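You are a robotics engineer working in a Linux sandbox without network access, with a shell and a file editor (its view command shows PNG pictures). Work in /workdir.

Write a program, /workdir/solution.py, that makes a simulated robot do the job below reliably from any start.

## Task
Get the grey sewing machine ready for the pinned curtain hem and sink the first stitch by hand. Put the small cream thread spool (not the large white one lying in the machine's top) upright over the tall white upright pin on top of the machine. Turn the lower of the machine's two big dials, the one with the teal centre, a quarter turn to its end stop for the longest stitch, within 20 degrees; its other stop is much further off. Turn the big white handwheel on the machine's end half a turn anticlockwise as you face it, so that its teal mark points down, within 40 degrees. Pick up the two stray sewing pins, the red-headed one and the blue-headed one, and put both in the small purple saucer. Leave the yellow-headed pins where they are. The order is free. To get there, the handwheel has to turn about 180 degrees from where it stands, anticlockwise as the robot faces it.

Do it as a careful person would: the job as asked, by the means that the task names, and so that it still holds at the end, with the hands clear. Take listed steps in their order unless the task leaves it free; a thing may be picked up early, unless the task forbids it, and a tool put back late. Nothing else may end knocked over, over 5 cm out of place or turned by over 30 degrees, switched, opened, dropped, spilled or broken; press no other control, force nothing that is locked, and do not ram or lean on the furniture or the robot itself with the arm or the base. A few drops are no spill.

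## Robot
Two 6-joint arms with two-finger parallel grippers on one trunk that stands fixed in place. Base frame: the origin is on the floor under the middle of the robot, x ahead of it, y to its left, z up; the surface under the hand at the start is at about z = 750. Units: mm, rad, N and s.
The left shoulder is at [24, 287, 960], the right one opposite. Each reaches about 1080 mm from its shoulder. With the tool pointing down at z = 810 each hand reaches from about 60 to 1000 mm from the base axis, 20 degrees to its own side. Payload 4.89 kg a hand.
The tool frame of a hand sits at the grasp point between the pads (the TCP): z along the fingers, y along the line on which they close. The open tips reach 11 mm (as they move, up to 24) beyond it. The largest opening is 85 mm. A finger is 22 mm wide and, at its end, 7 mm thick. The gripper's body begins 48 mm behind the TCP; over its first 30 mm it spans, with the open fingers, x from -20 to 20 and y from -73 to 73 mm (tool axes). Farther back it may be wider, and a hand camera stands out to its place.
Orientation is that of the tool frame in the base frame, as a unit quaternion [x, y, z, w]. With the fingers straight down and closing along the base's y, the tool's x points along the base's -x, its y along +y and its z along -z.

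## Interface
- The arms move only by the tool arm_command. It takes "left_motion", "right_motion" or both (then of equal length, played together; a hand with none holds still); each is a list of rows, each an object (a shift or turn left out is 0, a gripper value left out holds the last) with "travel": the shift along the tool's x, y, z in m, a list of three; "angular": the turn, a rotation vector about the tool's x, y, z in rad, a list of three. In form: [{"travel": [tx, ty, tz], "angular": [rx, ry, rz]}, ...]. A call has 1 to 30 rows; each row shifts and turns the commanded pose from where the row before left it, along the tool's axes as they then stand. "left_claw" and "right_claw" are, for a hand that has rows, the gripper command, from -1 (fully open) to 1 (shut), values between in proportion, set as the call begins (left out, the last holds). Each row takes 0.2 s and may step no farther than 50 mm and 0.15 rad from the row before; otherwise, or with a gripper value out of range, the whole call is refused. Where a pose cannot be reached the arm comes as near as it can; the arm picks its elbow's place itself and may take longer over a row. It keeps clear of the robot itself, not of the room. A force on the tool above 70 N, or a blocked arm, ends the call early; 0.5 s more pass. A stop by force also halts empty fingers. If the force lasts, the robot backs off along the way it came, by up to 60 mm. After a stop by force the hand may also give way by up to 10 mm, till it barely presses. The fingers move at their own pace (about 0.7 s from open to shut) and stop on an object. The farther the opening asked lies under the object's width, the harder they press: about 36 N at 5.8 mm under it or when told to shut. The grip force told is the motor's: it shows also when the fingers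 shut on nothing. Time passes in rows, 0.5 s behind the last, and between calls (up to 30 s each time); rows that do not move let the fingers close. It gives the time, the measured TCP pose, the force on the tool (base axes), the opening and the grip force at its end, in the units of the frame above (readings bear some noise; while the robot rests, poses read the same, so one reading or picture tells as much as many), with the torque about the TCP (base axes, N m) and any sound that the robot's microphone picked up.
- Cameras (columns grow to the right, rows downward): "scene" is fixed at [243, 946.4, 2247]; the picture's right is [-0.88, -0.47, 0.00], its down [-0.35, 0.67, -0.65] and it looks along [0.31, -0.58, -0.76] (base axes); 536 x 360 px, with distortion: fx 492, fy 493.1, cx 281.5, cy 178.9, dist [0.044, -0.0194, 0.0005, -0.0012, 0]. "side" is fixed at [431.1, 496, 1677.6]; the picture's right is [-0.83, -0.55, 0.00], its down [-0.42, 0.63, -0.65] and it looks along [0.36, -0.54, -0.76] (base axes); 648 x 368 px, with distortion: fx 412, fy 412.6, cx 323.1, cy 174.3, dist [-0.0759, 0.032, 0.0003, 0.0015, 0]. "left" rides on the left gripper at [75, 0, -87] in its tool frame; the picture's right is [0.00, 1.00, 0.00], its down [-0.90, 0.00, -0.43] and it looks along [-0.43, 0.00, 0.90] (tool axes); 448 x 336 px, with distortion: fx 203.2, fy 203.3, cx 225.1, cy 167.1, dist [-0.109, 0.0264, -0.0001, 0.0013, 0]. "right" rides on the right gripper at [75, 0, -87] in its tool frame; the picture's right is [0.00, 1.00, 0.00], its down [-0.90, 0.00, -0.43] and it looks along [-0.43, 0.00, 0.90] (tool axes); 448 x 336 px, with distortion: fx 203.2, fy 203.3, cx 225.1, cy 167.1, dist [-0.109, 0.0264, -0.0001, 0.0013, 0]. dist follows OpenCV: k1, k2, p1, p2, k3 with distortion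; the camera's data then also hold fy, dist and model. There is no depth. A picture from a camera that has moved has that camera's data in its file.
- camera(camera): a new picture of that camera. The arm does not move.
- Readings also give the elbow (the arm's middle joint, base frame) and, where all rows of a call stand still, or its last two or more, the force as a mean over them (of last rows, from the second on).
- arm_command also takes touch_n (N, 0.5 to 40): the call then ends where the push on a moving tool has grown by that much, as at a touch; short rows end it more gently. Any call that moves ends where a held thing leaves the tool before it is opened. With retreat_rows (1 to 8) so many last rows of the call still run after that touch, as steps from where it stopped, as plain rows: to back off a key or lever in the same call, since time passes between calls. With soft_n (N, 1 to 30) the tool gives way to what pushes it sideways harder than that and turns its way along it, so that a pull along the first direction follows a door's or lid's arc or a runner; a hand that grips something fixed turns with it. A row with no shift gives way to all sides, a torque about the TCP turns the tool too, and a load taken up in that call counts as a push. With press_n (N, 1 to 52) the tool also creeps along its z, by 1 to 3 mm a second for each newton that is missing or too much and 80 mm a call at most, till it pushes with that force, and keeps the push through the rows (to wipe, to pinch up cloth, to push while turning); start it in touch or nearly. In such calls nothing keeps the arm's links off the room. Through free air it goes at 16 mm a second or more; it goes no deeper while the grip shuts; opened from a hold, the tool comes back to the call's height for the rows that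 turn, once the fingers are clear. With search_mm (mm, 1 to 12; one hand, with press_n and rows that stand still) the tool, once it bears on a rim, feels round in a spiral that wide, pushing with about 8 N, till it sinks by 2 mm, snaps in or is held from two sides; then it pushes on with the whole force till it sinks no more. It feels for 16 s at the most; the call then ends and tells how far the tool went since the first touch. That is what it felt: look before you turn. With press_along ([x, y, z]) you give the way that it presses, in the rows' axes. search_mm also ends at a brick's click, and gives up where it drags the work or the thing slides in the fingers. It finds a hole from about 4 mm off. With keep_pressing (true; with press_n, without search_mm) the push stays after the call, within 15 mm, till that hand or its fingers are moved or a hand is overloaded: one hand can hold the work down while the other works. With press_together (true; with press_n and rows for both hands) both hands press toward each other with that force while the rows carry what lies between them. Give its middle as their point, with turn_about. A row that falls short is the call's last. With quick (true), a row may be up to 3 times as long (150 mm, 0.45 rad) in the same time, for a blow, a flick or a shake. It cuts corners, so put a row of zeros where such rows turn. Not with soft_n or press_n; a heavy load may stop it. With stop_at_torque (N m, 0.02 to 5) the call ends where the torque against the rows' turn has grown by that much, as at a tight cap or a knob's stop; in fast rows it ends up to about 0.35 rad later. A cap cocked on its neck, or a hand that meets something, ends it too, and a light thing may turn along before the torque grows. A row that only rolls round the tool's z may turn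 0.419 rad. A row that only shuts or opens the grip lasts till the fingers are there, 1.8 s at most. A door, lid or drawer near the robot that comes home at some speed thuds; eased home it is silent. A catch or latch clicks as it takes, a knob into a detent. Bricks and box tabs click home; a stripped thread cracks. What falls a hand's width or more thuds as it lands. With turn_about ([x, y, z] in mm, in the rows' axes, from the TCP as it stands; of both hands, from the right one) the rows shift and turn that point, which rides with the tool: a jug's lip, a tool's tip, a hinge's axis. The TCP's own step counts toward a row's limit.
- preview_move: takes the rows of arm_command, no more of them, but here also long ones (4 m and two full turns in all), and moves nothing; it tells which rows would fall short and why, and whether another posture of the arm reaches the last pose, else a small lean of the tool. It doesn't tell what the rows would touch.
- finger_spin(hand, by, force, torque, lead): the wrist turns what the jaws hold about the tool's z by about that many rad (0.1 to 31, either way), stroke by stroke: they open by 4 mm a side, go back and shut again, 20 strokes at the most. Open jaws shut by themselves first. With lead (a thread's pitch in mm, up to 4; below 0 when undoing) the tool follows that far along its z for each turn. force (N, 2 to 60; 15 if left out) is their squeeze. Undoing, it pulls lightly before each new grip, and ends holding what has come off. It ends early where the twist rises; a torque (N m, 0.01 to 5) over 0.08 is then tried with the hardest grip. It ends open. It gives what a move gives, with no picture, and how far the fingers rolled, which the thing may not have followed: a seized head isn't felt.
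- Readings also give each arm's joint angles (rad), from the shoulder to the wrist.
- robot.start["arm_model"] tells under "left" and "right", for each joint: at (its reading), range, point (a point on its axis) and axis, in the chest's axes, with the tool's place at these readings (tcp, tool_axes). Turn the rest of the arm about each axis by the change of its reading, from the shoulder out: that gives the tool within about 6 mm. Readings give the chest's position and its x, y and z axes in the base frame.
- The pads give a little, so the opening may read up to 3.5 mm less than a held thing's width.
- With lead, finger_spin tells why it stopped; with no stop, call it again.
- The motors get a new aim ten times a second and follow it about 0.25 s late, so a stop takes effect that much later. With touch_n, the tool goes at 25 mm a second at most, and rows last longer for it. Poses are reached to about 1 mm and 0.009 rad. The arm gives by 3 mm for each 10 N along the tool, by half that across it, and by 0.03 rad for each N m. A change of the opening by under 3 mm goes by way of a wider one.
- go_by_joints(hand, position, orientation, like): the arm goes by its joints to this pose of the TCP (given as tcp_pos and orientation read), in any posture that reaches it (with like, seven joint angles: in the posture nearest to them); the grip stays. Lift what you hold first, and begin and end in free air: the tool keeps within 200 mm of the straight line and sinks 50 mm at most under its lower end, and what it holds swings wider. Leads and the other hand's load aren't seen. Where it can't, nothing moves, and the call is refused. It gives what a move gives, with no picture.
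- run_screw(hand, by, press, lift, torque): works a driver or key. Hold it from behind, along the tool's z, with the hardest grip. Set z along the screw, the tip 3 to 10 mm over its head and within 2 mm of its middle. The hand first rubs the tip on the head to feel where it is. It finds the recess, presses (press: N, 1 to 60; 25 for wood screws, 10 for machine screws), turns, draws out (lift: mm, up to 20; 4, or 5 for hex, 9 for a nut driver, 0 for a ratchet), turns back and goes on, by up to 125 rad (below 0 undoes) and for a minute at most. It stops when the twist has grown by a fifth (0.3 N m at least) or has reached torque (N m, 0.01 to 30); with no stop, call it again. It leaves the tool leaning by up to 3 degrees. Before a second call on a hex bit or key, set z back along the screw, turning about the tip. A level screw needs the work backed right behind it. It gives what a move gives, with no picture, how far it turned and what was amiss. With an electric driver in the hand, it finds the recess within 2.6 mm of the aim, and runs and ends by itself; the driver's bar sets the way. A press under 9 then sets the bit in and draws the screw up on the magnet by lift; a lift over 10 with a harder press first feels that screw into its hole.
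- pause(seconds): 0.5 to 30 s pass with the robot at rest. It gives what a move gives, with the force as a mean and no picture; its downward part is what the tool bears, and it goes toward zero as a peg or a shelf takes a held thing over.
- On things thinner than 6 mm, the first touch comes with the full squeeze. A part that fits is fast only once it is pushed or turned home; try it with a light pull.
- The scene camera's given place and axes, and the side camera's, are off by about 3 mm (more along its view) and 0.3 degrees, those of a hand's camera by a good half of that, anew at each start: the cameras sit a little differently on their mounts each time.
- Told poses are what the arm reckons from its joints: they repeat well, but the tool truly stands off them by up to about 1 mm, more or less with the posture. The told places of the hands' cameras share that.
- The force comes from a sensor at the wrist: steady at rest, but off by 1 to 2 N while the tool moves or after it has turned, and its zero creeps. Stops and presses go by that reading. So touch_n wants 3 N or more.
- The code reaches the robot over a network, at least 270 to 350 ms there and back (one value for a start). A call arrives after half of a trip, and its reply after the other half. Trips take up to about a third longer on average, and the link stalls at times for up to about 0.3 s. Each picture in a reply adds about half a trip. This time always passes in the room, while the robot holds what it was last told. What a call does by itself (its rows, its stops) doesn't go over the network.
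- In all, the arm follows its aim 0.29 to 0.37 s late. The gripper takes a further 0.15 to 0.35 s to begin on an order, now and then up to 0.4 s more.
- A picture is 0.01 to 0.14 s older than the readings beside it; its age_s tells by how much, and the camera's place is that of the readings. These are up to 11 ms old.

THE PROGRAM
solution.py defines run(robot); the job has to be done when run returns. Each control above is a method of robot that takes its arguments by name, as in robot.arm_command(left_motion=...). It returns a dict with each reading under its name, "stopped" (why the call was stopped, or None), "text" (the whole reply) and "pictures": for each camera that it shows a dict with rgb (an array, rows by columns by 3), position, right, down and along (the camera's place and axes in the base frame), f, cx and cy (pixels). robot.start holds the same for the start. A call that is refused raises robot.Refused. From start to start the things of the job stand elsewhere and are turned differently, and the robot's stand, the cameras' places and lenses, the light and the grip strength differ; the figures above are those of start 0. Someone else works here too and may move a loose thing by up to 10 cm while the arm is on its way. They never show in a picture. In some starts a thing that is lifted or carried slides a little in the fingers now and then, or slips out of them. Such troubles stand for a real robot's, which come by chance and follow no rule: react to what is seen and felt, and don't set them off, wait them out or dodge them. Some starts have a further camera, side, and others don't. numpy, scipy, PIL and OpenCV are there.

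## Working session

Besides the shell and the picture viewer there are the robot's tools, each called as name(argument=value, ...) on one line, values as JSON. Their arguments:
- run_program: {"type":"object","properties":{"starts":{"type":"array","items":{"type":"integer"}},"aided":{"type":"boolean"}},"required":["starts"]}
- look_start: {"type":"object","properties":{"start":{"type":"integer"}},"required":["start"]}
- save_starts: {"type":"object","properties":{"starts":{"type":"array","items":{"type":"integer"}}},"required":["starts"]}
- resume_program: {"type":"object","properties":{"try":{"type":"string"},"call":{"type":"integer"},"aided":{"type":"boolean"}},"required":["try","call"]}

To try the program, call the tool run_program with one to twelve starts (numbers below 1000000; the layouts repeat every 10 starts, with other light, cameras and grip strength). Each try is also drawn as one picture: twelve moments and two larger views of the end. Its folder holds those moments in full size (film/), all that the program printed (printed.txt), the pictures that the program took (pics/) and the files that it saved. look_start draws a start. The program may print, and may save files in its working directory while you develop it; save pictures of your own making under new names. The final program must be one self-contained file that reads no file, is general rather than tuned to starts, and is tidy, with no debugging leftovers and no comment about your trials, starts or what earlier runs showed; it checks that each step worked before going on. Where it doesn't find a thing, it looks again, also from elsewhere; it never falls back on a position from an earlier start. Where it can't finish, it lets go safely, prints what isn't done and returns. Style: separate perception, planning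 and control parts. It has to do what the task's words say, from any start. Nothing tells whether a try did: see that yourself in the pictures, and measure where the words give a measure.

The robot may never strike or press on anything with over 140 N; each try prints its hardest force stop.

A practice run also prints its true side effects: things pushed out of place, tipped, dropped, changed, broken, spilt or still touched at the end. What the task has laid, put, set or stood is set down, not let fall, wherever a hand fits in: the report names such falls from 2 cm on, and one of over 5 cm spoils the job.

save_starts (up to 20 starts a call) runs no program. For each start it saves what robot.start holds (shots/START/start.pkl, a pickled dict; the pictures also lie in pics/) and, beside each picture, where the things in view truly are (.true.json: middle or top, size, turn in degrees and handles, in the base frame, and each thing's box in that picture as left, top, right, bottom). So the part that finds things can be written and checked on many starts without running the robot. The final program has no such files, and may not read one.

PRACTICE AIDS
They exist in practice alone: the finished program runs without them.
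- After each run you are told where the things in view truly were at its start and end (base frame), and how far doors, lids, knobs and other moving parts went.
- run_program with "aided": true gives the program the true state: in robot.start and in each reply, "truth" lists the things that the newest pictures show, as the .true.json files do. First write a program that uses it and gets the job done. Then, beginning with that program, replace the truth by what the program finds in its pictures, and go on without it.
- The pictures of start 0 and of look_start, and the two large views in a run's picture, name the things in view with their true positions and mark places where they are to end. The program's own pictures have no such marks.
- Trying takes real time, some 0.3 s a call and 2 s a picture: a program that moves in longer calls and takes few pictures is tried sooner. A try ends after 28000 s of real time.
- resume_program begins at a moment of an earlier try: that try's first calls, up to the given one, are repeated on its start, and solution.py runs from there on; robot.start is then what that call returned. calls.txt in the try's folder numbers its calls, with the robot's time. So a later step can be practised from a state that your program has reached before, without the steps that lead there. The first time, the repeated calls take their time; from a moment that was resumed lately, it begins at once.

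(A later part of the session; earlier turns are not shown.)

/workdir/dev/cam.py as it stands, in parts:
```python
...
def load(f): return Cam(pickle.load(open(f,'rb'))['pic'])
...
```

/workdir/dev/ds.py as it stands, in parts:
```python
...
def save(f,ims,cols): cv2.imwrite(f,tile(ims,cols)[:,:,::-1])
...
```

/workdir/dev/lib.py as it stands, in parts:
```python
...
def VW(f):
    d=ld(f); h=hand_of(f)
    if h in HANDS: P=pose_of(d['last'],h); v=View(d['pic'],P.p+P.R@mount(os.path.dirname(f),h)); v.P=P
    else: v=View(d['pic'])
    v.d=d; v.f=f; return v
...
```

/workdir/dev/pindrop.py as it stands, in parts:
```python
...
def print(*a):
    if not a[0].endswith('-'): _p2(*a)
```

```bash
cd /workdir; cat src/14_things.py; cat dev/pindrop.py dev/spy.py dev/lib.py
```

```text
def bluer(step):
    return np.maximum(step[..., 2], 0)


def creamier(step):
    """Any change of colour counts, but one toward the thread's yellow counts most."""
    return 1.3 * different(step) + np.maximum(step @ [-1, 3, -2], 0)


def rim_contrast(image, inner, outer, enough):
    """For each pixel, from 0 to 1: how far all round the image is higher at radius inner than at radius outer."""
    return np.clip(np.nan_to_num(around(image, inner, 16) - around(image, outer, 16)) / enough, 0, 1).mean(axis=0)


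def table_tone(view):
    """The table's colour in this picture: the middle one of its warm, fairly bright pixels."""
    tones = np.log(view.rgb[::4, ::4].reshape(-1, 3) + 10)
    warmth = np.minimum(tones[:, 0] - tones[:, 2], 0.3) + 0.2 * (tones[:, 0] > 4.3)
    return np.median(tones[warmth >= np.quantile(warmth, 0.9)], axis=0)


def strictness(half):
    """A small window holds few chances of a false match, so less evidence will do there."""
    return np.interp(half, (30, 140), (0.78, 1.0))


def find_saucer(view, centre, half):
    """The purple saucer, if it shows within half of centre."""
    def rim(place):
        return [(view, arc(view.eye, np.append(place, TABLE + SAUCER_HEIGHT - 1), Z, SAUCER_RADIUS, 48), bluer)]

    sheet = level_sheet(centre, half + 46, 2.0, TABLE + SAUCER_HEIGHT)
    blue = smooth(view.tones(sheet) @ [0, -0.75, 1], 0.8)
    for middle, _ in peaks(sheet, smooth(rim_contrast(blue, SAUCER_RADIUS / 2 - 2.5, SAUCER_RADIUS / 2 + 2.5, 0.2), 1), 0.4, 5):
        place, support = fit(rim, middle[:2], np.full(2, 10.0))
        inside = arc(view.eye, np.append(place, middle[2]), Z, 0.85 * SAUCER_RADIUS, 24).points
        tones = np.nan_to_num(view.tones(inside) - table_tone(view))
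        if support > 0.57 * strictness(half) and np.median(tones @ [0.5, -1, 0.5]) > 0.06 and np.median(tones @ [0, -1, 1]) > 0.2:
            return Saucer(np.append(place, TABLE))
    return None


def spool_ends(spool):
    return spool.centre - SPOOL_HEIGHT / 2 * spool.axis, spool.centre + SPOOL_HEIGHT / 2 * spool.axis


def silhouette(eye, spool):
    """The spool's two sides and, of each end's rim, the half that bounds it in the picture."""
    parts = [flanks(eye, *spool_ends(spool), THREAD_RADIUS, 8)]
    for end, outward in zip(spool_ends(spool), (-spool.axis, spool.axis)):
        facing = np.sum((eye - end) * outward, axis=-1)[..., None, None] > 0
        parts.append(arc(eye, end, outward, SPOOL_RADIUS, 10, 180 * facing - 75, 180 * facing + 75))
    return joined(*parts)


def standing_edges(view, place):
    top = np.append(place, TABLE + SPOOL_HEIGHT)
    return [(view, arc(view.eye, top, Z, SPOOL_RADIUS, 24, 70, 290), different), (view, arc(view.eye, top, Z, BORE_RADIUS, 10), darker),
            (view, arc(view.eye, top - 2 * Z, Z, SPOOL_RADIUS, 8, -60, 60), brighter),
            (view, flanks(view.eye, top - 20 * Z, top - (SPOOL_HEIGHT - 4) * Z, THREAD_RADIUS, 6), different),
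            (view, arc(view.eye, top - (SPOOL_HEIGHT - 1.5) * Z, Z, SPOOL_RADIUS, 12, -80, 80), brighter)]


def held_edges(view, spool):
    """What shows of the spool between the fingers: its foot beyond them, and its top rim."""
    foot, top = spool_ends(spool)
    beyond = joined(arc(view.eye, foot, spool.axis, SPOOL_RADIUS, 16, -90, 90),
                    arc(view.eye, foot + 3 * spool.axis, spool.axis, SPOOL_RADIUS, 2, -170, 170),
                    flanks(view.eye, foot + 7 * spool.axis, foot + 16 * spool.axis, THREAD_RADIUS, 3))
    return [(view, beyond, different), (view, arc(view.eye, top, spool.axis, SPOOL_RADIUS, 24), different)]


def fit_best(model, guesses, spread, count):
    """Fits the model from the best-looking guess of each of the count best-looking rows of guesses."""
    scores = sum(edge_score(view, outline, kind, 2.5) for view, outline, kind in model(np.concatenate(guesses)))
    scores = scores.reshape(len(guesses), -1)
    fits = [fit(model, guesses[row][scores[row].argmax()], spread, (2, 2)) for row in np.argsort(-scores.max(axis=1))[:count]]
    return max(fits, key=lambda result: result[1])


def find_standing_spool(view, centre, half):
    """Looks for the spool's bright top with the dark bore in it."""
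    sheet = level_sheet(centre, half + 20, 1.5, TABLE + SPOOL_HEIGHT)
    light = smooth((view.tones(sheet) - table_tone(view)).mean(axis=-1), 0.8)
    face = np.sort(around(light, 6), axis=0)[1]
    for top, _ in peaks(sheet, np.minimum(face, 0.5) * np.maximum(face - light, 0), 0.03, 8):
        place, support = fit(lambda place: standing_edges(view, place), top[:2], np.full(2, 3.0), (3, 2))
        if support > 0.6 * strictness(half):
            return Spool(np.append(place, TABLE + SPOOL_HEIGHT / 2), Z)
    return None


def lying(place):
    """The spool on its side on the table, from x, y and azimuth."""
    return Spool(place * (X + Y) + (TABLE + SPOOL_RADIUS) * Z, turn(Z, place[..., 2]) @ X)


def thread_outline(eye, spool):
    """The two sides and the two ends of the thread, six points each."""
    parts = [flanks(eye, spool.centre - THREAD_LENGTH / 2 * spool.axis, spool.centre + THREAD_LENGTH / 2 * spool.axis, THREAD_RADIUS, 6)]
    for outward in (-spool.axis, spool.axis):
        points, out = arc(eye, spool.centre + THREAD_LENGTH / 2 * outward, outward, THREAD_RADIUS, 6, -60, 60)
        parts.append(Outline(points, out * np.sign(out @ outward[..., None])))
    return joined(*parts)


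def unevenness(view, thread):
    """How much the light varies along the thread, between the two ends of its outline."""
    lengthwise = np.linspace(thread.points[..., [13, 16], :], thread.points[..., [22, 19], :], 8)[1:-1]
    return np.nan_to_num(np.ptp(view.tones(lengthwise).mean(axis=-1), axis=0).mean(axis=-1), nan=1)


def thread_score(view, spool):
    """For each of a stack of spools: how far its thread shows as an even, yellowish patch with edges all round."""
    def weaker_sides(values):
        return np.sort(values.reshape(-1, 4, 6).mean(axis=-1))[:, :2].mean(axis=-1)

    outline = thread_outline(view.eye, spool)
    step = view.steps(outline, [0], 5)[..., 0, :]
    edged, yellow = np.tanh(creamier(step) / 0.2), np.clip(step @ [-1, 2, -1], -0.1, 0.1)
    return weaker_sides(edged) + 4 * weaker_sides(yellow) - 0.5 * unevenness(view, outline)


def fit_lying_spool(view, guess):
    """Refines the x, y and azimuth of a lying spool. Returns it with the fit's support."""
    near_end = round(0.9 * unit(view.eye - lying(guess).centre) @ lying(guess).axis)

    def model(place):
        spool = lying(place)
        parts = [silhouette(view.eye, spool), thread_outline(view.eye, spool)]
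        if near_end:
            end = spool.centre + near_end * SPOOL_HEIGHT / 2 * spool.axis
            parts += [arc(view.eye, end, spool.axis, SPOOL_RADIUS, 10, -90, 90), arc(view.eye, end, spool.axis, BORE_RADIUS, 10)]
        return [(view, joined(*parts), creamier)]

    shifts = np.arange(-6, 6.1, 1.5)
    guesses = [guess + grid(shifts, shifts, [swing * DEG]) for swing in range(-18, 19, 6)]
    place, support = fit_best(model, guesses, np.array([3, 3, 0.15]), 2)
    return lying(place), support


def find_lying_spool(view, centre, half):
    """Tries a spool on its side at every pale place of the table, turned every way."""
    def pale(points):
        tones = view.tones(points) - table
        return (tones.mean(axis=-1) > 0.1) & (np.abs(tones @ [1, 0, -1] + 0.25) < 0.38)

    table, azimuths = table_tone(view), np.arange(0, 180, 15) * DEG
    sheet = level_sheet(centre, half + 6, 3.0, TABLE + SPOOL_RADIUS)
    worth = (smooth(1.0 * pale(sheet + THREAD_RADIUS * Z), 2) > 0.4) & (np.linalg.norm(sheet - view.eye, axis=-1) < 400)
    if not worth.any():
        return None
    scores = np.zeros((*worth.shape, len(azimuths)))
    scores[worth] = np.transpose([thread_score(view, lying(sheet[worth] * (X + Y) + azimuth * Z)) for azimuth in azimuths])
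    best, least = None, 0.86 * math.sqrt(strictness(half))
    for guess, _ in peaks(np.dstack([sheet[..., :2], azimuths[scores.argmax(axis=-1)]]), scores.max(axis=-1), 0.55 * strictness(half), 3):
        spool, support = fit_lying_spool(view, guess)
        match = support + 0.3 * thread_score(view, spool)[0]
        if match > least and support > 0.6 * strictness(half) and pale(np.linspace(*spool_ends(spool), 12)[2:-2] + THREAD_RADIUS * Z).all():
            best, least = spool, match
    return best


def right_way_round(view, spool):
    """The spool with its axis toward its top, told by the end that faces the camera: the top has spokes, the foot is plain."""
    near = spool if stands(spool) else fit_lying_spool(view, np.append(spool.centre[:2], bearing(spool.axis)))[0]
    outward = near.axis * np.sign((view.eye - near.centre) @ near.axis)
    across = np.array(toward_eye(view.eye, near.centre, outward))
    middles = near.centre + SPOOL_HEIGHT / 2 * outward + grid(*[np.arange(-5, 5.1)] * 2) @ across
    rings = np.multiply.outer([7, 8.5, 10], turn(outward, np.arange(0, 360, 6) * DEG) @ across[0])
    light = np.log(view.colours(middles[:, None, None] + rings).mean(axis=-1) + 200)
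    ring = light[np.nan_to_num(light.std(axis=(1, 2)), nan=9).argmin()].mean(axis=0)
    plain = np.linalg.norm(np.fft.rfft(ring)[5:16]) < 0.19
    return Spool(spool.centre, spool.axis * np.sign(spool.axis @ outward) * (-1 if plain else 1))


def find_spool(view, centre, half):
    return find_standing_spool(view, centre, half) or find_lying_spool(view, centre, half)


def find_held_spool(view, pose, held):
    """How the spool sits in the hand now, having perhaps slid or swung between the pads; None if it isn't clear."""
    def slid(by):
        return Spool(held.centre + by * (X + Z), turn(Y, by[..., 1]) @ held.axis)

    shifts = np.arange(-12, 12.1)
    guesses = [grid(shifts, [swing * DEG], shifts) for swing in range(-24, 25, 4)]
    by, support = fit_best(lambda by: held_edges(view, in_room(pose, slid(by))), guesses, np.array([3, 0.1, 3]), 5)
    return slid(by) if support > 0.78 else None


def seated_spool(machine):
    return Spool(machine.place(POST_SEAT + SPOOL_HEIGHT / 2 * Z), Z)


def spool_on_post(view, machine):
    """Whether the spool stands over its post, all the way down."""
    seated = seated_spool(machine)
    off, _ = fit(lambda off: [(view, silhouette(view.eye, Spool(seated.centre + off, Z)), creamier)],
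                 np.zeros(3), np.array([1.5, 1.5, 5]), (6, 3, 2))
    bare = edge_score(*post_edges(view, machine)[0], gap=4) > 0.5
    return thread_score(view, seated)[0] > 0.4 and abs(off[2]) < 5 and not bare


def tint(colours, colour):
    """How red, or how blue, colours are; yellow, white and grey count as neither."""
    return colours @ {"red": [1, -1.6, 0.6], "blue": [-0.4, -0.6, 1]}[colour] / (colours.mean(axis=-1) + 30)


def find_head(view, colour, centre, half, least):
    """The clearest small lone dot of a colour, level with centre, that stands out by least or more."""
    sheet = level_sheet(centre, half + 8, 1.0, centre[2])
    dots, table = smooth(tint(view.colours(sheet), colour), 0.8), table_tone(view)
    ground = np.maximum(around(dots, 5).max(axis=0), around(dots, 7.5, 16).max(axis=0))
    for head, _ in peaks(sheet, dots - np.maximum(ground, tint(np.exp(table), colour)), least, 4):
        beside_finger = (view.tones(arc(view.eye, head, Z, 7, 16).points) - table).mean(axis=-1).min() < -0.9
        if not beside_finger:
            patch = level_sheet(head, 4, 0.25, centre[2]).reshape(-1, 3)
            weight = np.nan_to_num(tint(view.colours(patch), colour))
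            weight = np.maximum(weight - (weight.max() + np.median(weight)) / 2, 0) + 1e-9
            return weight @ patch / weight.sum()
    return None


def shaft_scores(view, head):
    """For each of SHAFT_WAYS: how clearly a thin line runs that way from a pin's head."""
    along, beside = np.arange(5, PIN_LENGTH - 2, 1.0), np.cross(Z, SHAFT_WAYS)[:, None]
    line = head - 1.2 * Z + SHAFT_WAYS[:, None] * along[:, None]
    gap = max(1.8, 2.2 * view.pixel_size(head)[0])
    middle, left, right = (view.tones(line + aside * beside) for aside in (0, gap, -gap))
    to_left, to_right = (cv2.blur(np.nan_to_num(middle - side), (5, 1)) for side in (left, right))
    ridge = np.where(to_left * to_right > 0, np.sign(to_left) * np.minimum(np.abs(to_left), np.abs(to_right)), 0)
    return np.tanh(different(ridge) / 0.08).mean(axis=1)


def find_pin(colour, view, centre, half):
    """The pin with a head of that colour, lying on the table."""
    head = find_head(view, colour, np.append(centre[:2], TABLE + PIN_HEAD_RADIUS), half, 0.18 * strictness(half))
    return None if head is None else Pin(head, SHAFT_WAYS[shaft_scores(view, head).argmax()])


def find_pin_in_saucer(colour, view, saucer):
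    head = find_head(view, colour, saucer.foot + 6 * Z, 32, 0.08)
    if head is None or np.linalg.norm(head - saucer.foot) > 35:
        return None
    return Pin(head, SHAFT_WAYS[shaft_scores(view, head).argmax()])


FINDERS = {"spool": find_spool, "saucer": find_saucer, **{colour + " pin": partial(find_pin, colour) for colour in PIN_COLOURS}}



# practice only: lets pins go on their way, and runs the pin step alone
_move=Body.move; _st={'n':0}
def move(self,poses,width=None):
    if isinstance(self.held,Pin) and 'lay_in_saucer.go' in _chain():
        _st['n']+=1; rng=np.random.default_rng(int(self.robot.start['left_tcp_pos'][0]*10)+_st['n'])
        if _st['n'] in(1,3):
            fine=[p for a,b in zip([self.pose()]+poses,poses) for p in between(a,b,8)]
            k=1+int(rng.uniform(.3,.99)*len(fine)); _move(self,fine[:k]); log('DROP',self.pose().p)
            self.held=None; self.lost_at=self.pose().p; self.follow(fine[k-1:],12); raise Trouble('dropped on purpose')
    return _move(self,poses,width)
Body.move=move
for _c in(DialStep,WheelStep,SpoolStep): _c.carry_out=lambda s:'-'
_p2=print
def print(*a):
    if not a[0].endswith('-'): _p2(*a)


# ---- development logger (not part of the final program)
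import pickle as _pk, sys as _sys, traceback as _tb
LOG=open('log.txt','w',buffering=1)
def log(*a): LOG.write(' '.join(map(str,a))+'\n')
def _r(x):
    if isinstance(x,Machine): return 'M(%.1f %.1f %.1f %.3f)'%(*x.origin,x.yaw)
    if isinstance(x,tuple): return [_r(a) for a in x]
    if isinstance(x,(np.ndarray,float)): return np.round(x,2).tolist()
    return x
def _chain():
    f=_sys._getframe(2); n=[]
    while f and f.f_code.co_name not in('run','carry_out'): n.append(f.f_code.co_name); f=f.f_back
    return '.'.join(a.strip('<>') for a in n[::-1] if a not in('look','attempt','follow','move','along','go_posture','g','see_table','see_machine'))
class Spy:
    def __init__(s,robot): s.r=robot; s.start=robot.start; s.Refused=robot.Refused; s.n=0; s.last={a:b for a,b in robot.start.items() if a!='pictures'}; s.truth=robot.start.get('truth')
    def camera(s,camera):
        r=s.r.camera(camera=camera); s.n+=1; s.truth=r.get('truth')
        _pk.dump({'pic':r['pictures'][camera],'truth':r.get('truth'),'last':s.last},open(f'v{s.n:03d}_{camera}.pkl','wb'))
        log('#',_chain(),s.n,[(t['name'][-5:],t.get('centre'),t.get('yaw'),t.get('tilt')) for t in r.get('truth') or [] if t['name'] in('small saucer','thread spool')] or '')
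        return r
    def __getattr__(s,name):
        def f(**k):
            r=getattr(s.r,name)(**k); s.n+=1; s.last={a:b for a,b in r.items() if a!='pictures'}
            h='right' if 'right_motion' in k or k.get('hand')=='right' else 'left'
            extra=[l for l in r['text'].split('\n') if not l.startswith(('left','right','chest','clock','stopped'))]
            log(s.n,r.get('clock'),_chain(),h[0].upper(),len(k.get(h+'_motion',[])),{a.replace(h+'_',''):(round(b,2) if isinstance(b,float) else b) for a,b in k.items() if 'motion' not in a and a!='press_along'} or '',r.get(h+'_tcp_pos'),'F',r.get(h+'_force'),'T',r.get(h+'_torque'),'w',r.get(h+'_width'),r.get(h+'_gripper_force'),('STOP '+r['stopped'].split(';')[0][15:]) if r['stopped'] else '',[e for e in extra if e] or '')
            return r
        return f
def _wrap(name,fn):
    def g(*a,**k):
        x=fn(*a,**k); log('    ',name,a[0] if isinstance(a[0],str) else '',_r(x)); return x
    return g
for _n in 'find_mount find_machine refit_machine read_dial read_wheel find_held_spool spool_on_post find_pin_in_saucer plan_strokes right_way_round'.split(): globals()[_n]=_wrap(_n,globals()[_n])
for _n in FINDERS: FINDERS[_n]=_wrap(_n,FINDERS[_n])
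_print=print
def print(*a): _print(*a); log('PRINT',*a)
_run=run
def run(robot):
    try: _run(Spy(robot))
    except Exception: log('CRASH',_tb.format_exc()); raise
import sys,glob,types
sys.path.insert(0,'/workdir/dev')
from ds import *
for _f in sorted(glob.glob('/workdir/src/*.py')): exec(compile(open(_f).read(),_f,'exec'))
def pose_of(r,h): return Pose(np.array(r[h+'_tcp_pos'],float),Rotation.from_quat(r[h+'_orientation']).as_matrix())
def hand_of(f): return f[:-4].split('_')[-1]
def truth(d,name): return [t for t in d['truth'] or [] if t['name']==name]
OFF={0:(0,0),1:(-100,-100),2:(-50,-50),3:(0,0),4:(0,0),5:(0,0),6:(0,0),7:(50,0),8:(-50,-50),9:(0,-50)}
def num(r): return int(re.search(r'start(\d+)',r)[1])
def trueM(n): return Machine(792+OFF[n%10][0],-241+OFF[n%10][1],-.18)
def draw(view,pts,sc=4,pad=15,gamma=.8,col=(255,0,0),box=None):
    rgb=view.rgb; uv=view.project(np.concatenate([np.reshape(p,(-1,3)) for p in pts]))
    lo=np.maximum(uv.min(0)-pad,0).astype(int); hi=(uv.max(0)+pad).astype(int)
    if box is not None: lo,hi=np.array(box[:2]),np.array(box[2:])
    im=cv2.resize((255*(rgb[lo[1]:hi[1],lo[0]:hi[0]]/255)**gamma).astype(np.uint8),None,fx=sc,fy=sc,interpolation=cv2.INTER_CUBIC)
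    for u in uv: cv2.circle(im,tuple(np.round((u-lo+.5)*sc-.5).astype(int).tolist()),1,col,-1)
    return im
_mounts={}
def mount(run,h):
    k=(run,h)
    if k not in _mounts:
        ms=[]
        for f in sorted(glob.glob(f'{run}/v*_{h}.pkl')):
            d=ld(f)
            if d['last'] and d['last'][h+'_width']>84:
                m=find_mount(d['pic'],pose_of(d['last'],h))
                if m is not None: ms.append(m)
            if len(ms)>=2: break
        _mounts[k]=np.mean(ms,0) if ms else CAMERA_AT
    return _mounts[k]
def VW(f):
    d=ld(f); h=hand_of(f)
    if h in HANDS: P=pose_of(d['last'],h); v=View(d['pic'],P.p+P.R@mount(os.path.dirname(f),h)); v.P=P
    else: v=View(d['pic'])
    v.d=d; v.f=f; return v
class _H:
    def hit(self, pixels, height):
        """Where the lines of sight of pixels meet the level plane at height."""
        flat = cv2.undistortPointsIter(np.asarray(pixels, float).reshape(-1, 1, 2), self.lens, self.bend, None, None,
                                       (cv2.TERM_CRITERIA_COUNT, 20, 0))[:, 0]
        rays = np.column_stack([flat, np.ones(len(flat))]) @ self.axes
        return self.eye + rays * ((height - self.eye[2]) / np.minimum(rays[:, 2:], -1e-3))

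View.hit=_H.hit
```

```bash
cd /workdir/runs/016_start33; ls | grep -v pkl; cat printed.txt | head -40; wc -l log.txt; cut -c1-200 log.txt | head -120
```

```text
calls.txt
film
film.png
log.txt
pics
printed.txt
solution.py
Working on both stray pins in the saucer: dropped on purpose
Working on both stray pins in the saucer: dropped on purpose
Done: both stray pins in the saucer
127 log.txt
     find_mount  [76.49, -0.16, -87.89]
     find_mount  [74.63, -1.17, -88.94]
     find_machine  M(797.0 -238.6 750.0 -0.185)
1 3.2 locate_machine.use.park R 6 {'claw': -1.0} [310.8, -298.1, 1312.7] F [-0.2, 0.2, -0.1] T [0.0, 0.0, 0.0] w 85.1 0.1  
2 7.8 locate_machine.see.go L 18 {'claw': -1.0} [711.3, -84.4, 1060.4] F [-1.3, -0.1, -0.6] T [0.0, -0.23, 0.12] w 85.1 0.1  
# locate_machine.see 3 [('spool', [850.0, -10.0, 778.0], -89.0, 0), ('aucer', [771.0, 67.0, 757.0], -150.0, 0)]
     find_mount  [74.72, -1.36, -89.01]
     find_machine  M(791.9 -241.7 750.1 -0.187)
4 11.6 scan.see.go L 9 {'claw': -1.0} [816.4, 26.1, 879.2] F [-0.2, -0.2, -0.1] T [0.03, -0.07, 0.01] w 85.1 0.1  
# scan.see 5 [('spool', [850.0, -10.0, 778.0], -89.0, 0), ('aucer', [771.0, 67.0, 757.0], -150.0, 0)]
     find_mount  [74.63, -1.28, -88.99]
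     spool  [[850.02, -10.49, 778.0], [0.0, 0.0, 1.0]]
     saucer  [[770.93, 66.94, 750.0]]
     red pin  None
     blue pin  None
6 14.5 scan.see.go L 6 {'claw': -1.0} [842.8, 217.1, 881.9] F [-0.2, 0.2, 0.3] T [-0.02, -0.05, 0.02] w 85.1 0.1  
# scan.see 7 [('spool', [850.0, -10.0, 778.0], -89.0, 0), ('aucer', [771.0, 67.0, 757.0], -150.0, 0)]
     spool  [[849.9, -10.95, 778.0], [0.0, 0.0, 1.0]]
     saucer  [[770.66, 67.14, 750.0]]
     red pin  [[824.32, 235.1, 752.0], [0.16, 0.99, -0.0]]
     blue pin  [[758.51, 237.31, 752.0], [0.71, -0.71, -0.0]]
8 17.3 missing.seek.inspect.see.go L 6 {'claw': -1.0} [772.8, 66.2, 811.6] F [-0.2, 0.1, 0.0] T [0.0, -0.05, 0.02] w 85.1 0.1  
# missing.seek.inspect.see 9 [('spool', [850.0, -10.0, 778.0], -89.0, 0), ('aucer', [771.0, 67.0, 757.0], -150.0, 0)]
     saucer  [[770.11, 67.08, 750.0]]
# missing 10 [('spool', [850.0, -10.0, 778.0], -89.0, 0), ('aucer', [771.0, 67.0, 757.0], -150.0, 0)]
     find_pin_in_saucer red None
     find_pin_in_saucer blue None
11 20.5 take.seek.inspect.see.go L 6 {'claw': -1.0} [827.2, 233.9, 813.7] F [-0.4, -0.2, -0.4] T [0.03, -0.09, 0.0] w 85.1 0.0  
# take.seek.inspect.see 12 [('spool', [850.0, -10.0, 778.0], -89.0, 0), ('aucer', [771.0, 67.0, 757.0], -150.0, 0)]
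     red pin  [[824.4, 235.32, 752.0], [0.21, 0.98, -0.0]]
13 24.6 take.go L 13 {'claw': 0.53} [823.9, 231.4, 810.2] F [0.6, -0.6, 0.3] T [0.08, 0.18, -0.07] w 20.1 0.0  
# take.last_look 14 [('spool', [850.0, -10.0, 778.0], -89.0, 0), ('aucer', [771.0, 67.0, 757.0], -150.0, 0)]
     red pin  [[825.15, 234.8, 752.0], [0.91, 0.41, -0.0]]
15 26.5 take.line L 2  [823.4, 231.2, 780.4] F [0.6, -0.4, 0.3] T [0.05, 0.2, -0.05] w 20.1 0.0  
16 29.2 take.feel L 10 {'touch_n': 3} [824.2, 231.4, 774.1] F [-0.1, 0.0, 0.6] T [0.02, 0.0, 0.01] w 20.1 0.1 STOP 9 (left hand): the force on the tool changed by as much as was asked 
17 30.5 take.line L 1  [824.3, 231.4, 774.1] F [-0.4, -0.2, 0.2] T [0.04, -0.04, 0.0] w 20.1 0.1  
18 32.3 take.grip L 1 {'claw': 1.0} [824.2, 231.3, 774.1] F [0.1, -0.2, 0.1] T [0.04, 0.0, 0.01] w 3.6 21.4  
19 34.1 take.line L 4  [824.3, 231.3, 810.6] F [-0.2, -0.4, -0.3] T [0.06, -0.04, -0.02] w 3.6 21.6  
20 38.5 lay_in_saucer.go L 17  [799.5, 160.7, 811.2] F [-0.5, 0.7, -0.5] T [-0.11, -0.11, 0.03] w 3.6 21.3  
DROP [799.5 160.7 811.2]
21 44.1 lay_in_saucer.go L 23 {'claw': 0.72} [759.4, 74.9, 812.3] F [-0.7, 0.5, -0.3] T [-0.06, -0.21, 0.06] w 11.9 0.1  
PRINT Working on both stray pins in the saucer: dropped on purpose
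22 46.3 missing.seek.inspect.see.go L 2 {'claw': -1.0} [772.4, 65.7, 811.7] F [-1.2, 0.7, -0.3] T [-0.12, -0.31, 0.07] w 85.1 0.1  
# missing.seek.inspect.see 23 [('spool', [850.0, -10.0, 778.0], -89.0, 0), ('aucer', [771.0, 67.0, 757.0], -150.0, 0)]
     saucer  [[770.44, 67.05, 750.0]]
# missing 24 [('spool', [850.0, -10.0, 778.0], -89.0, 0), ('aucer', [771.0, 67.0, 757.0], -150.0, 0)]
     find_pin_in_saucer red None
     find_pin_in_saucer blue None
25 49.1 take.seek.scan.see.go L 4 {'claw': -1.0} [795.1, 162.6, 882.3] F [-0.5, 0.0, -0.1] T [0.01, -0.21, 0.05] w 85.1 0.2  
# take.seek.scan.see 26 [('spool', [850.0, -10.0, 778.0], -89.0, 0), ('aucer', [771.0, 67.0, 757.0], -150.0, 0)]
     spool  None
     saucer  [[770.0, 67.88, 750.0]]
     red pin  [[800.12, 167.69, 752.0], [-0.33, 0.95, -0.0]]
     blue pin  [[758.42, 237.86, 752.0], [0.69, -0.72, -0.0]]
27 52.4 take.seek.inspect.see.go L 4 {'claw': -1.0} [802.4, 166.8, 813.9] F [-0.6, 0.6, 0.0] T [-0.08, -0.22, 0.05] w 85.1 0.1  
# take.seek.inspect.see 28 [('spool', [850.0, -10.0, 778.0], -89.0, 0), ('aucer', [771.0, 67.0, 757.0], -150.0, 0)]
     red pin  [[800.68, 167.44, 752.0], [-0.33, 0.95, -0.0]]
29 57.5 take.go L 18 {'claw': 0.53} [802.0, 163.4, 810.0] F [-0.1, -0.1, -0.2] T [0.03, 0.01, -0.03] w 20.5 0.1  
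# take.last_look 30 [('spool', [850.0, -10.0, 778.0], -89.0, 0), ('aucer', [771.0, 67.0, 757.0], -150.0, 0)]
     red pin  [[801.55, 167.2, 752.0], [-0.31, 0.95, -0.0]]
31 59.4 take.line L 2  [803.3, 163.4, 780.5] F [0.3, -0.2, 0.0] T [0.02, 0.07, -0.02] w 20.5 0.1  
32 62.2 take.feel L 11 {'touch_n': 3} [803.1, 163.6, 774.5] F [-0.5, -0.2, 0.5] T [0.04, -0.07, 0.02] w 20.5 0.1 STOP 10 (left hand): the force on the tool changed by as much as was asked 
33 63.4 take.line L 1  [803.1, 163.6, 774.5] F [-0.4, -0.4, 0.3] T [0.07, -0.05, 0.02] w 20.5 0.2  
34 65.2 take.grip L 1 {'claw': 1.0} [803.1, 163.6, 774.5] F [-0.2, -0.2, 0.7] T [0.04, -0.04, 0.01] w 3.6 22.0  
35 67.0 take.line L 4  [801.6, 163.7, 810.5] F [0.1, -0.2, -0.3] T [0.03, 0.0, -0.02] w 3.6 21.6  
36 71.6 lay_in_saucer.go L 18  [759.1, 74.6, 812.4] F [-0.7, 0.9, 0.2] T [-0.11, -0.25, 0.08] w 3.6 22.1  
# lay_in_saucer 37 [('spool', [850.0, -10.0, 778.0], -89.0, 0), ('aucer', [771.0, 67.0, 757.0], -150.0, 0)]
     saucer  [[770.11, 67.33, 750.0]]
38 74.1 lay_in_saucer.feel L 5 {'touch_n': 3} [757.5, 75.2, 788.4] F [-0.2, -0.4, -0.2] T [0.05, -0.05, -0.01] w 3.6 21.8  
39 75.7 lay_in_saucer.let_go.grip L 1 {'claw': 0.74} [757.4, 75.1, 788.3] F [0.0, -0.3, -0.3] T [0.05, -0.02, 0.0] w 10.9 0.0  
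40 77.1 lay_in_saucer.let_go.line L 2  [758.8, 75.3, 813.4] F [-0.1, -0.2, -0.2] T [0.03, -0.03, -0.03] w 10.9 0.1  
41 79.1 take.seek.inspect.see.go L 5 {'claw': -1.0} [760.7, 237.3, 814.1] F [-0.3, -0.5, -0.7] T [0.08, -0.07, 0.0] w 85.1 0.2  
# take.seek.inspect.see 42 [('spool', [850.0, -10.0, 778.0], -89.0, 0), ('aucer', [771.0, 67.0, 757.0], -150.0, 0)]
     blue pin  None
     blue pin  [[689.64, 243.36, 752.0], [0.67, -0.74, -0.0]]
43 81.3 take.seek.inspect.see.go L 3 {'claw': -1.0} [691.7, 242.5, 813.1] F [0.0, -0.5, -0.5] T [0.08, 0.02, 0.0] w 85.1 0.1  
# take.seek.inspect.see 44 [('spool', [850.0, -10.0, 778.0], -89.0, 0), ('aucer', [771.0, 67.0, 757.0], -150.0, 0)]
     blue pin  [[689.53, 242.48, 752.0], [0.67, -0.74, -0.0]]
45 83.7 take.go L 5 {'claw': 0.53} [687.2, 245.3, 810.4] F [-0.5, -0.2, -0.2] T [0.04, -0.13, 0.02] w 20.5 0.2  
# take.last_look 46 [('spool', [850.0, -10.0, 778.0], -89.0, 0), ('aucer', [771.0, 67.0, 757.0], -150.0, 0)]
     blue pin  [[689.83, 242.7, 752.0], [0.68, -0.73, -0.0]]
47 85.6 take.line L 2  [686.5, 246.2, 780.4] F [-0.4, 0.4, -0.2] T [-0.07, -0.12, 0.01] w 20.5 0.0  
48 88.1 take.feel L 10 {'touch_n': 3} [687.0, 245.4, 774.2] F [-0.1, -0.3, 0.5] T [0.05, -0.03, 0.0] w 20.5 0.2 STOP 9 (left hand): the force on the tool changed by as much as was asked 
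49 89.3 take.line L 1  [687.0, 245.3, 774.3] F [-0.2, -0.1, -0.3] T [0.03, -0.03, -0.01] w 20.5 0.0  
50 91.1 take.grip L 1 {'claw': 1.0} [687.0, 245.3, 774.4] F [-0.1, -0.5, 0.6] T [0.07, -0.02, -0.02] w 3.6 22.0  
51 92.9 take.line L 4  [687.2, 245.6, 810.3] F [0.1, -0.3, -0.7] T [0.05, 0.02, -0.02] w 3.6 21.5  
52 95.9 lay_in_saucer.go L 10  [721.7, 190.8, 812.7] F [0.1, -0.2, -0.1] T [0.04, 0.05, -0.01] w 3.6 21.7  
DROP [721.7 190.8 812.7]
53 101.1 lay_in_saucer.go L 21 {'claw': 0.72} [756.7, 65.4, 814.1] F [0.3, 0.4, -0.4] T [-0.04, 0.08, -0.02] w 11.9 0.0  
PRINT Working on both stray pins in the saucer: dropped on purpose
54 102.5 missing.seek.inspect.see.go L 2 {'claw': -1.0} [771.7, 66.5, 811.7] F [0.0, -0.2, -0.4] T [0.03, 0.04, -0.03] w 85.1 0.1  
# missing.seek.inspect.see 55 [('spool', [850.0, -10.0, 778.0], -89.0, 0), ('aucer', [771.0, 67.0, 757.0], -150.0, 0)]
     saucer  [[770.42, 67.39, 750.0]]
# missing 56 [('spool', [850.0, -10.0, 778.0], -89.0, 0), ('aucer', [771.0, 67.0, 757.0], -150.0, 0)]
     find_pin_in_saucer red [[758.94, 74.85, 756.0], [0.97, -0.26, -0.0]]
     find_pin_in_saucer blue None
57 105.5 take.seek.scan.see.go L 5 {'claw': -1.0} [717.8, 192.9, 881.7] F [0.9, -0.4, -0.5] T [0.1, 0.18, -0.02] w 85.1 0.0  
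# take.seek.scan.see 58 [('spool', [850.0, -10.0, 778.0], -89.0, 0), ('aucer', [771.0, 67.0, 757.0], -150.0, 0)]
     spool  None
     saucer  None
     red pin  None
     blue pin  [[722.44, 189.34, 752.0], [0.8, -0.6, -0.0]]
59 108.6 take.seek.inspect.see.go L 4 {'claw': -1.0} [724.6, 187.6, 813.6] F [0.4, -0.7, -0.1] T [0.1, 0.11, -0.02] w 85.1 0.1  
# take.seek.inspect.see 60 [('spool', [850.0, -10.0, 778.0], -89.0, 0), ('aucer', [771.0, 67.0, 757.0], -150.0, 0)]
     blue pin  [[723.18, 188.72, 752.0], [0.8, -0.6, -0.0]]
61 111.4 take.go L 3 {'claw': 0.53} [720.0, 191.3, 810.2] F [0.1, -0.6, -0.5] T [0.09, 0.03, 0.01] w 19.5 0.1  
# take.last_look 62 [('spool', [850.0, -10.0, 778.0], -89.0, 0), ('aucer', [771.0, 67.0, 757.0], -150.0, 0)]
     blue pin  [[722.77, 188.6, 752.0], [0.79, -0.62, -0.0]]
63 113.2 take.line L 2  [719.9, 191.1, 780.9] F [0.4, -0.8, -0.1] T [0.14, 0.09, 0.01] w 19.5 0.2  
64 116.0 take.feel L 11 {'touch_n': 3} [719.9, 191.0, 774.2] F [0.1, 0.3, 0.5] T [-0.04, 0.01, 0.0] w 19.5 0.1 STOP 10 (left hand): the force on the tool changed by as much as was asked 
65 117.2 take.line L 1  [719.9, 191.0, 774.2] F [-0.1, 0.4, 0.0] T [-0.06, -0.02, -0.01] w 19.5 0.0  
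66 119.0 take.grip L 1 {'claw': 1.0} [720.0, 191.0, 774.3] F [0.1, 0.6, 0.4] T [-0.08, 0.01, -0.01] w 3.6 20.7  
67 120.9 take.line L 4  [719.9, 191.1, 810.2] F [-0.2, 0.4, -0.3] T [-0.06, -0.02, -0.04] w 3.6 21.7  
68 122.9 lay_in_saucer.go L 4  [757.3, 66.1, 812.8] F [0.3, 0.5, -0.6] T [-0.08, 0.09, -0.03] w 3.6 21.4  
# lay_in_saucer 69 [('spool', [850.0, -10.0, 778.0], -89.0, 0), ('aucer', [771.0, 67.0, 757.0], -150.0, 0)]
     saucer  [[770.24, 67.14, 750.0]]
70 125.5 lay_in_saucer.feel L 6 {'touch_n': 3} [755.3, 67.2, 788.3] F [0.0, 0.3, 0.4] T [-0.04, -0.01, 0.02] w 3.6 21.9  
71 127.3 lay_in_saucer.let_go.grip L 1 {'claw': 0.74} [755.3, 67.2, 788.3] F [-0.1, 0.0, 0.6] T [0.0, -0.01, 0.03] w 10.9 0.1  
72 128.7 lay_in_saucer.let_go.line L 2  [757.5, 66.2, 813.5] F [-0.3, -0.2, -0.7] T [0.03, -0.04, -0.01] w 10.9 0.0  
73 130.8 missing.seek.inspect.see.go L 2 {'claw': -1.0} [772.3, 65.9, 811.2] F [-0.4, -0.1, 0.0] T [0.03, -0.06, 0.03] w 85.1 0.1  
```

View /workdir/runs/016_start33/film.png

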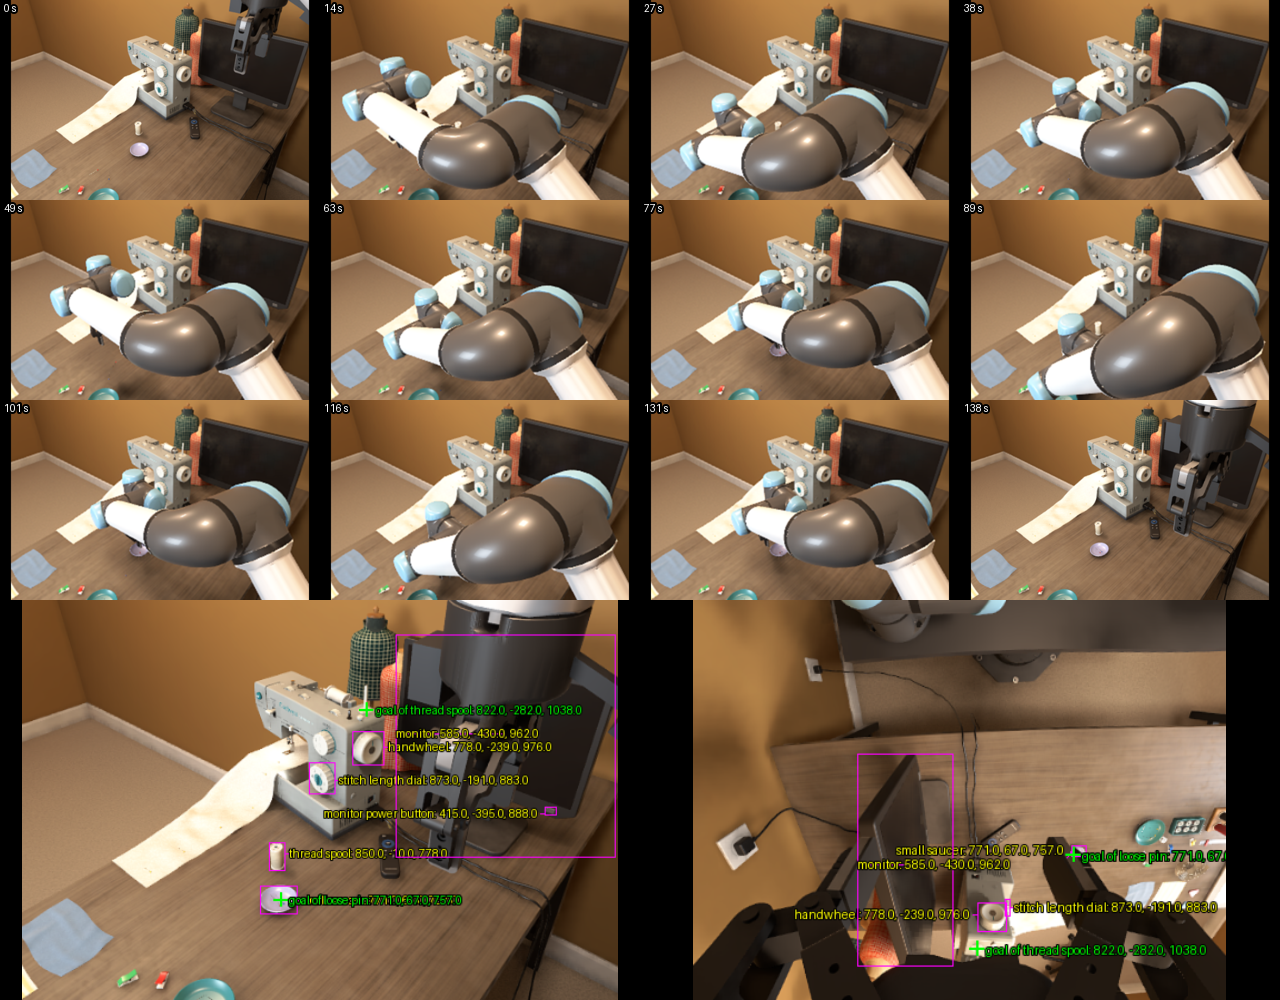

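```bash
cd /workdir/tmp; cat > e1.py <<'E'
import sys; sys.path.insert(0,'/workdir/dev')
import pickle,glob
r=sys.argv[1]; pat=sys.argv[2]
for f in sorted(glob.glob(f'/workdir/runs/{r}/v*.pkl')):
    d=pickle.load(open(f,'rb'))
    ts=[t for t in d['truth'] or [] if pat in t['name']]
    print(f[-13:], [(t['name'][:9],t.get('centre'),t.get('yaw'),t.get('tilt')) for t in ts])
E
python3 e1.py 016_start33 spare; python3 e1.py 016_start33 dish; python3 - <<'E'
import pickle,glob
n=set()
for f in sorted(glob.glob('/workdir/runs/016_start33/v*.pkl')):
    d=pickle.load(open(f,'rb'))
    n|={t['name'] for t in d['truth']}
print(n)
E
```

```text
v003_left.pkl []
v005_left.pkl []
v007_left.pkl []
v009_left.pkl []
v010_left.pkl []
v012_left.pkl []
v014_left.pkl []
v023_left.pkl []
v024_left.pkl []
v026_left.pkl []
v028_left.pkl []
v030_left.pkl []
v037_left.pkl []
v042_left.pkl []
v044_left.pkl []
v046_left.pkl []
v055_left.pkl []
v056_left.pkl []
v058_left.pkl []
v060_left.pkl []
v062_left.pkl []
v069_left.pkl []
v074_left.pkl []
v075_left.pkl []
v003_left.pkl []
v005_left.pkl []
v007_left.pkl [('pin dish', [695.0, 315.0, 759.0], 90.0, 0)]
v009_left.pkl [('pin dish', [695.0, 315.0, 759.0], 90.0, 0)]
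v010_left.pkl [('pin dish', [695.0, 315.0, 759.0], 90.0, 0)]
v012_left.pkl [('pin dish', [695.0, 315.0, 759.0], 90.0, 0)]
v014_left.pkl [('pin dish', [695.0, 315.0, 759.0], 90.0, 0)]
v023_left.pkl [('pin dish', [695.0, 315.0, 759.0], 90.0, 0)]
v024_left.pkl [('pin dish', [695.0, 315.0, 759.0], 90.0, 0)]
v026_left.pkl [('pin dish', [695.0, 315.0, 759.0], 90.0, 0)]
v028_left.pkl [('pin dish', [695.0, 315.0, 759.0], 90.0, 0)]
v030_left.pkl [('pin dish', [695.0, 315.0, 759.0], 90.0, 0)]
v037_left.pkl [('pin dish', [695.0, 315.0, 759.0], 90.0, 0)]
v042_left.pkl [('pin dish', [695.0, 315.0, 759.0], 90.0, 0)]
v044_left.pkl [('pin dish', [695.0, 315.0, 759.0], 90.0, 0)]
v046_left.pkl [('pin dish', [695.0, 315.0, 759.0], 90.0, 0)]
v055_left.pkl [('pin dish', [696.0, 321.0, 759.0], 91.0, 0)]
v056_left.pkl [('pin dish', [696.0, 321.0, 759.0], 91.0, 0)]
v058_left.pkl [('pin dish', [696.0, 321.0, 759.0], 91.0, 0)]
v060_left.pkl [('pin dish', [696.0, 321.0, 759.0], 91.0, 0)]
v062_left.pkl [('pin dish', [696.0, 321.0, 759.0], 91.0, 0)]
v069_left.pkl [('pin dish', [696.0, 321.0, 759.0], 91.0, 0)]
v074_left.pkl [('pin dish', [696.0, 321.0, 759.0], 91.0, 0)]
v075_left.pkl [('pin dish', [696.0, 321.0, 759.0], 91.0, 0)]
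{'stitch length dial', 'small saucer', 'remote next button', 'stitch dial', 'red clip jaw', 'remote button two', 'remote button one', 'remote ok button', 'remote control', 'pin dish', 'blue clip jaw', 'power switch', 'upright spool pin', 'sewing machine plug', 'large thread spool', 'needle position wheel', 'loose pin', 'handwheel', 'remote back button', 'sewing clip', 'remote power button', 'thread spool', 'stitch width wheel', 'winder spindle', 'bobbin', 'empty bobbin', 'green clip jaw'}
```

```bash
cd /workdir/tmp; cat > e2.py <<'E'
import sys; sys.path.insert(0,'/workdir/dev')
from lib import *
from PIL import Image
ims=[]
for k in ('007','044','046','060'):
    v=VW(f'/workdir/runs/016_start33/v{k}_left.pkl'); ims.append(cv2.resize(v.rgb.astype(np.uint8),None,fx=1.5,fy=1.5,interpolation=cv2.INTER_CUBIC))
    if k=='007':
        for t in v.d['truth']: print({a:b for a,b in t.items() if a in('name','centre','size','yaw')})
Image.fromarray(np.vstack([np.hstack(ims[:2]),np.hstack(ims[2:])])).save('e2.png')
E
OMP_NUM_THREADS=1 python3 e2.py
```

```text
{'name': 'thread spool', 'centre': [850.0, -10.0, 778.0], 'size': [29.0, 29.0, 56.0], 'yaw': -89.0}
{'name': 'upright spool pin', 'size': [30.0, 30.0], 'yaw': 170.0}
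{'name': 'stitch length dial', 'centre': [873.0, -191.0, 883.0]}
{'name': 'handwheel', 'centre': [778.0, -239.0, 976.0]}
{'name': 'loose pin', 'centre': [828.0, 254.0, 751.0], 'size': [41.0, 3.0, 4.0], 'yaw': -100.0}
{'name': 'small saucer', 'centre': [771.0, 67.0, 757.0], 'size': [76.0, 74.0, 14.0], 'yaw': -150.0}
{'name': 'loose pin', 'centre': [772.0, 225.0, 751.0], 'size': [41.0, 3.0, 4.0], 'yaw': 136.0}
{'name': 'red clip jaw', 'centre': [798.0, 328.0, 759.0]}
{'name': 'sewing clip', 'centre': [798.0, 328.0, 754.0], 'size': [33.0, 12.0, 8.0], 'yaw': 125.0}
{'name': 'green clip jaw', 'centre': [845.0, 365.0, 759.0]}
{'name': 'sewing clip', 'centre': [845.0, 365.0, 754.0], 'size': [33.0, 12.0, 8.0], 'yaw': -110.0}
{'name': 'loose pin', 'centre': [718.0, 311.0, 755.0], 'size': [41.0, 3.0, 4.0], 'yaw': 82.0}
{'name': 'pin dish', 'centre': [695.0, 315.0, 759.0], 'size': [104.0, 101.0, 17.0], 'yaw': 90.0}
{'name': 'loose pin', 'centre': [702.0, 323.0, 755.0], 'size': [41.0, 3.0, 4.0], 'yaw': 73.0}
{'name': 'empty bobbin', 'centre': [735.0, 390.0, 756.0], 'size': [20.0, 20.0, 12.0], 'yaw': 90.0}
{'name': 'blue clip jaw', 'centre': [778.0, 435.0, 759.0]}
```

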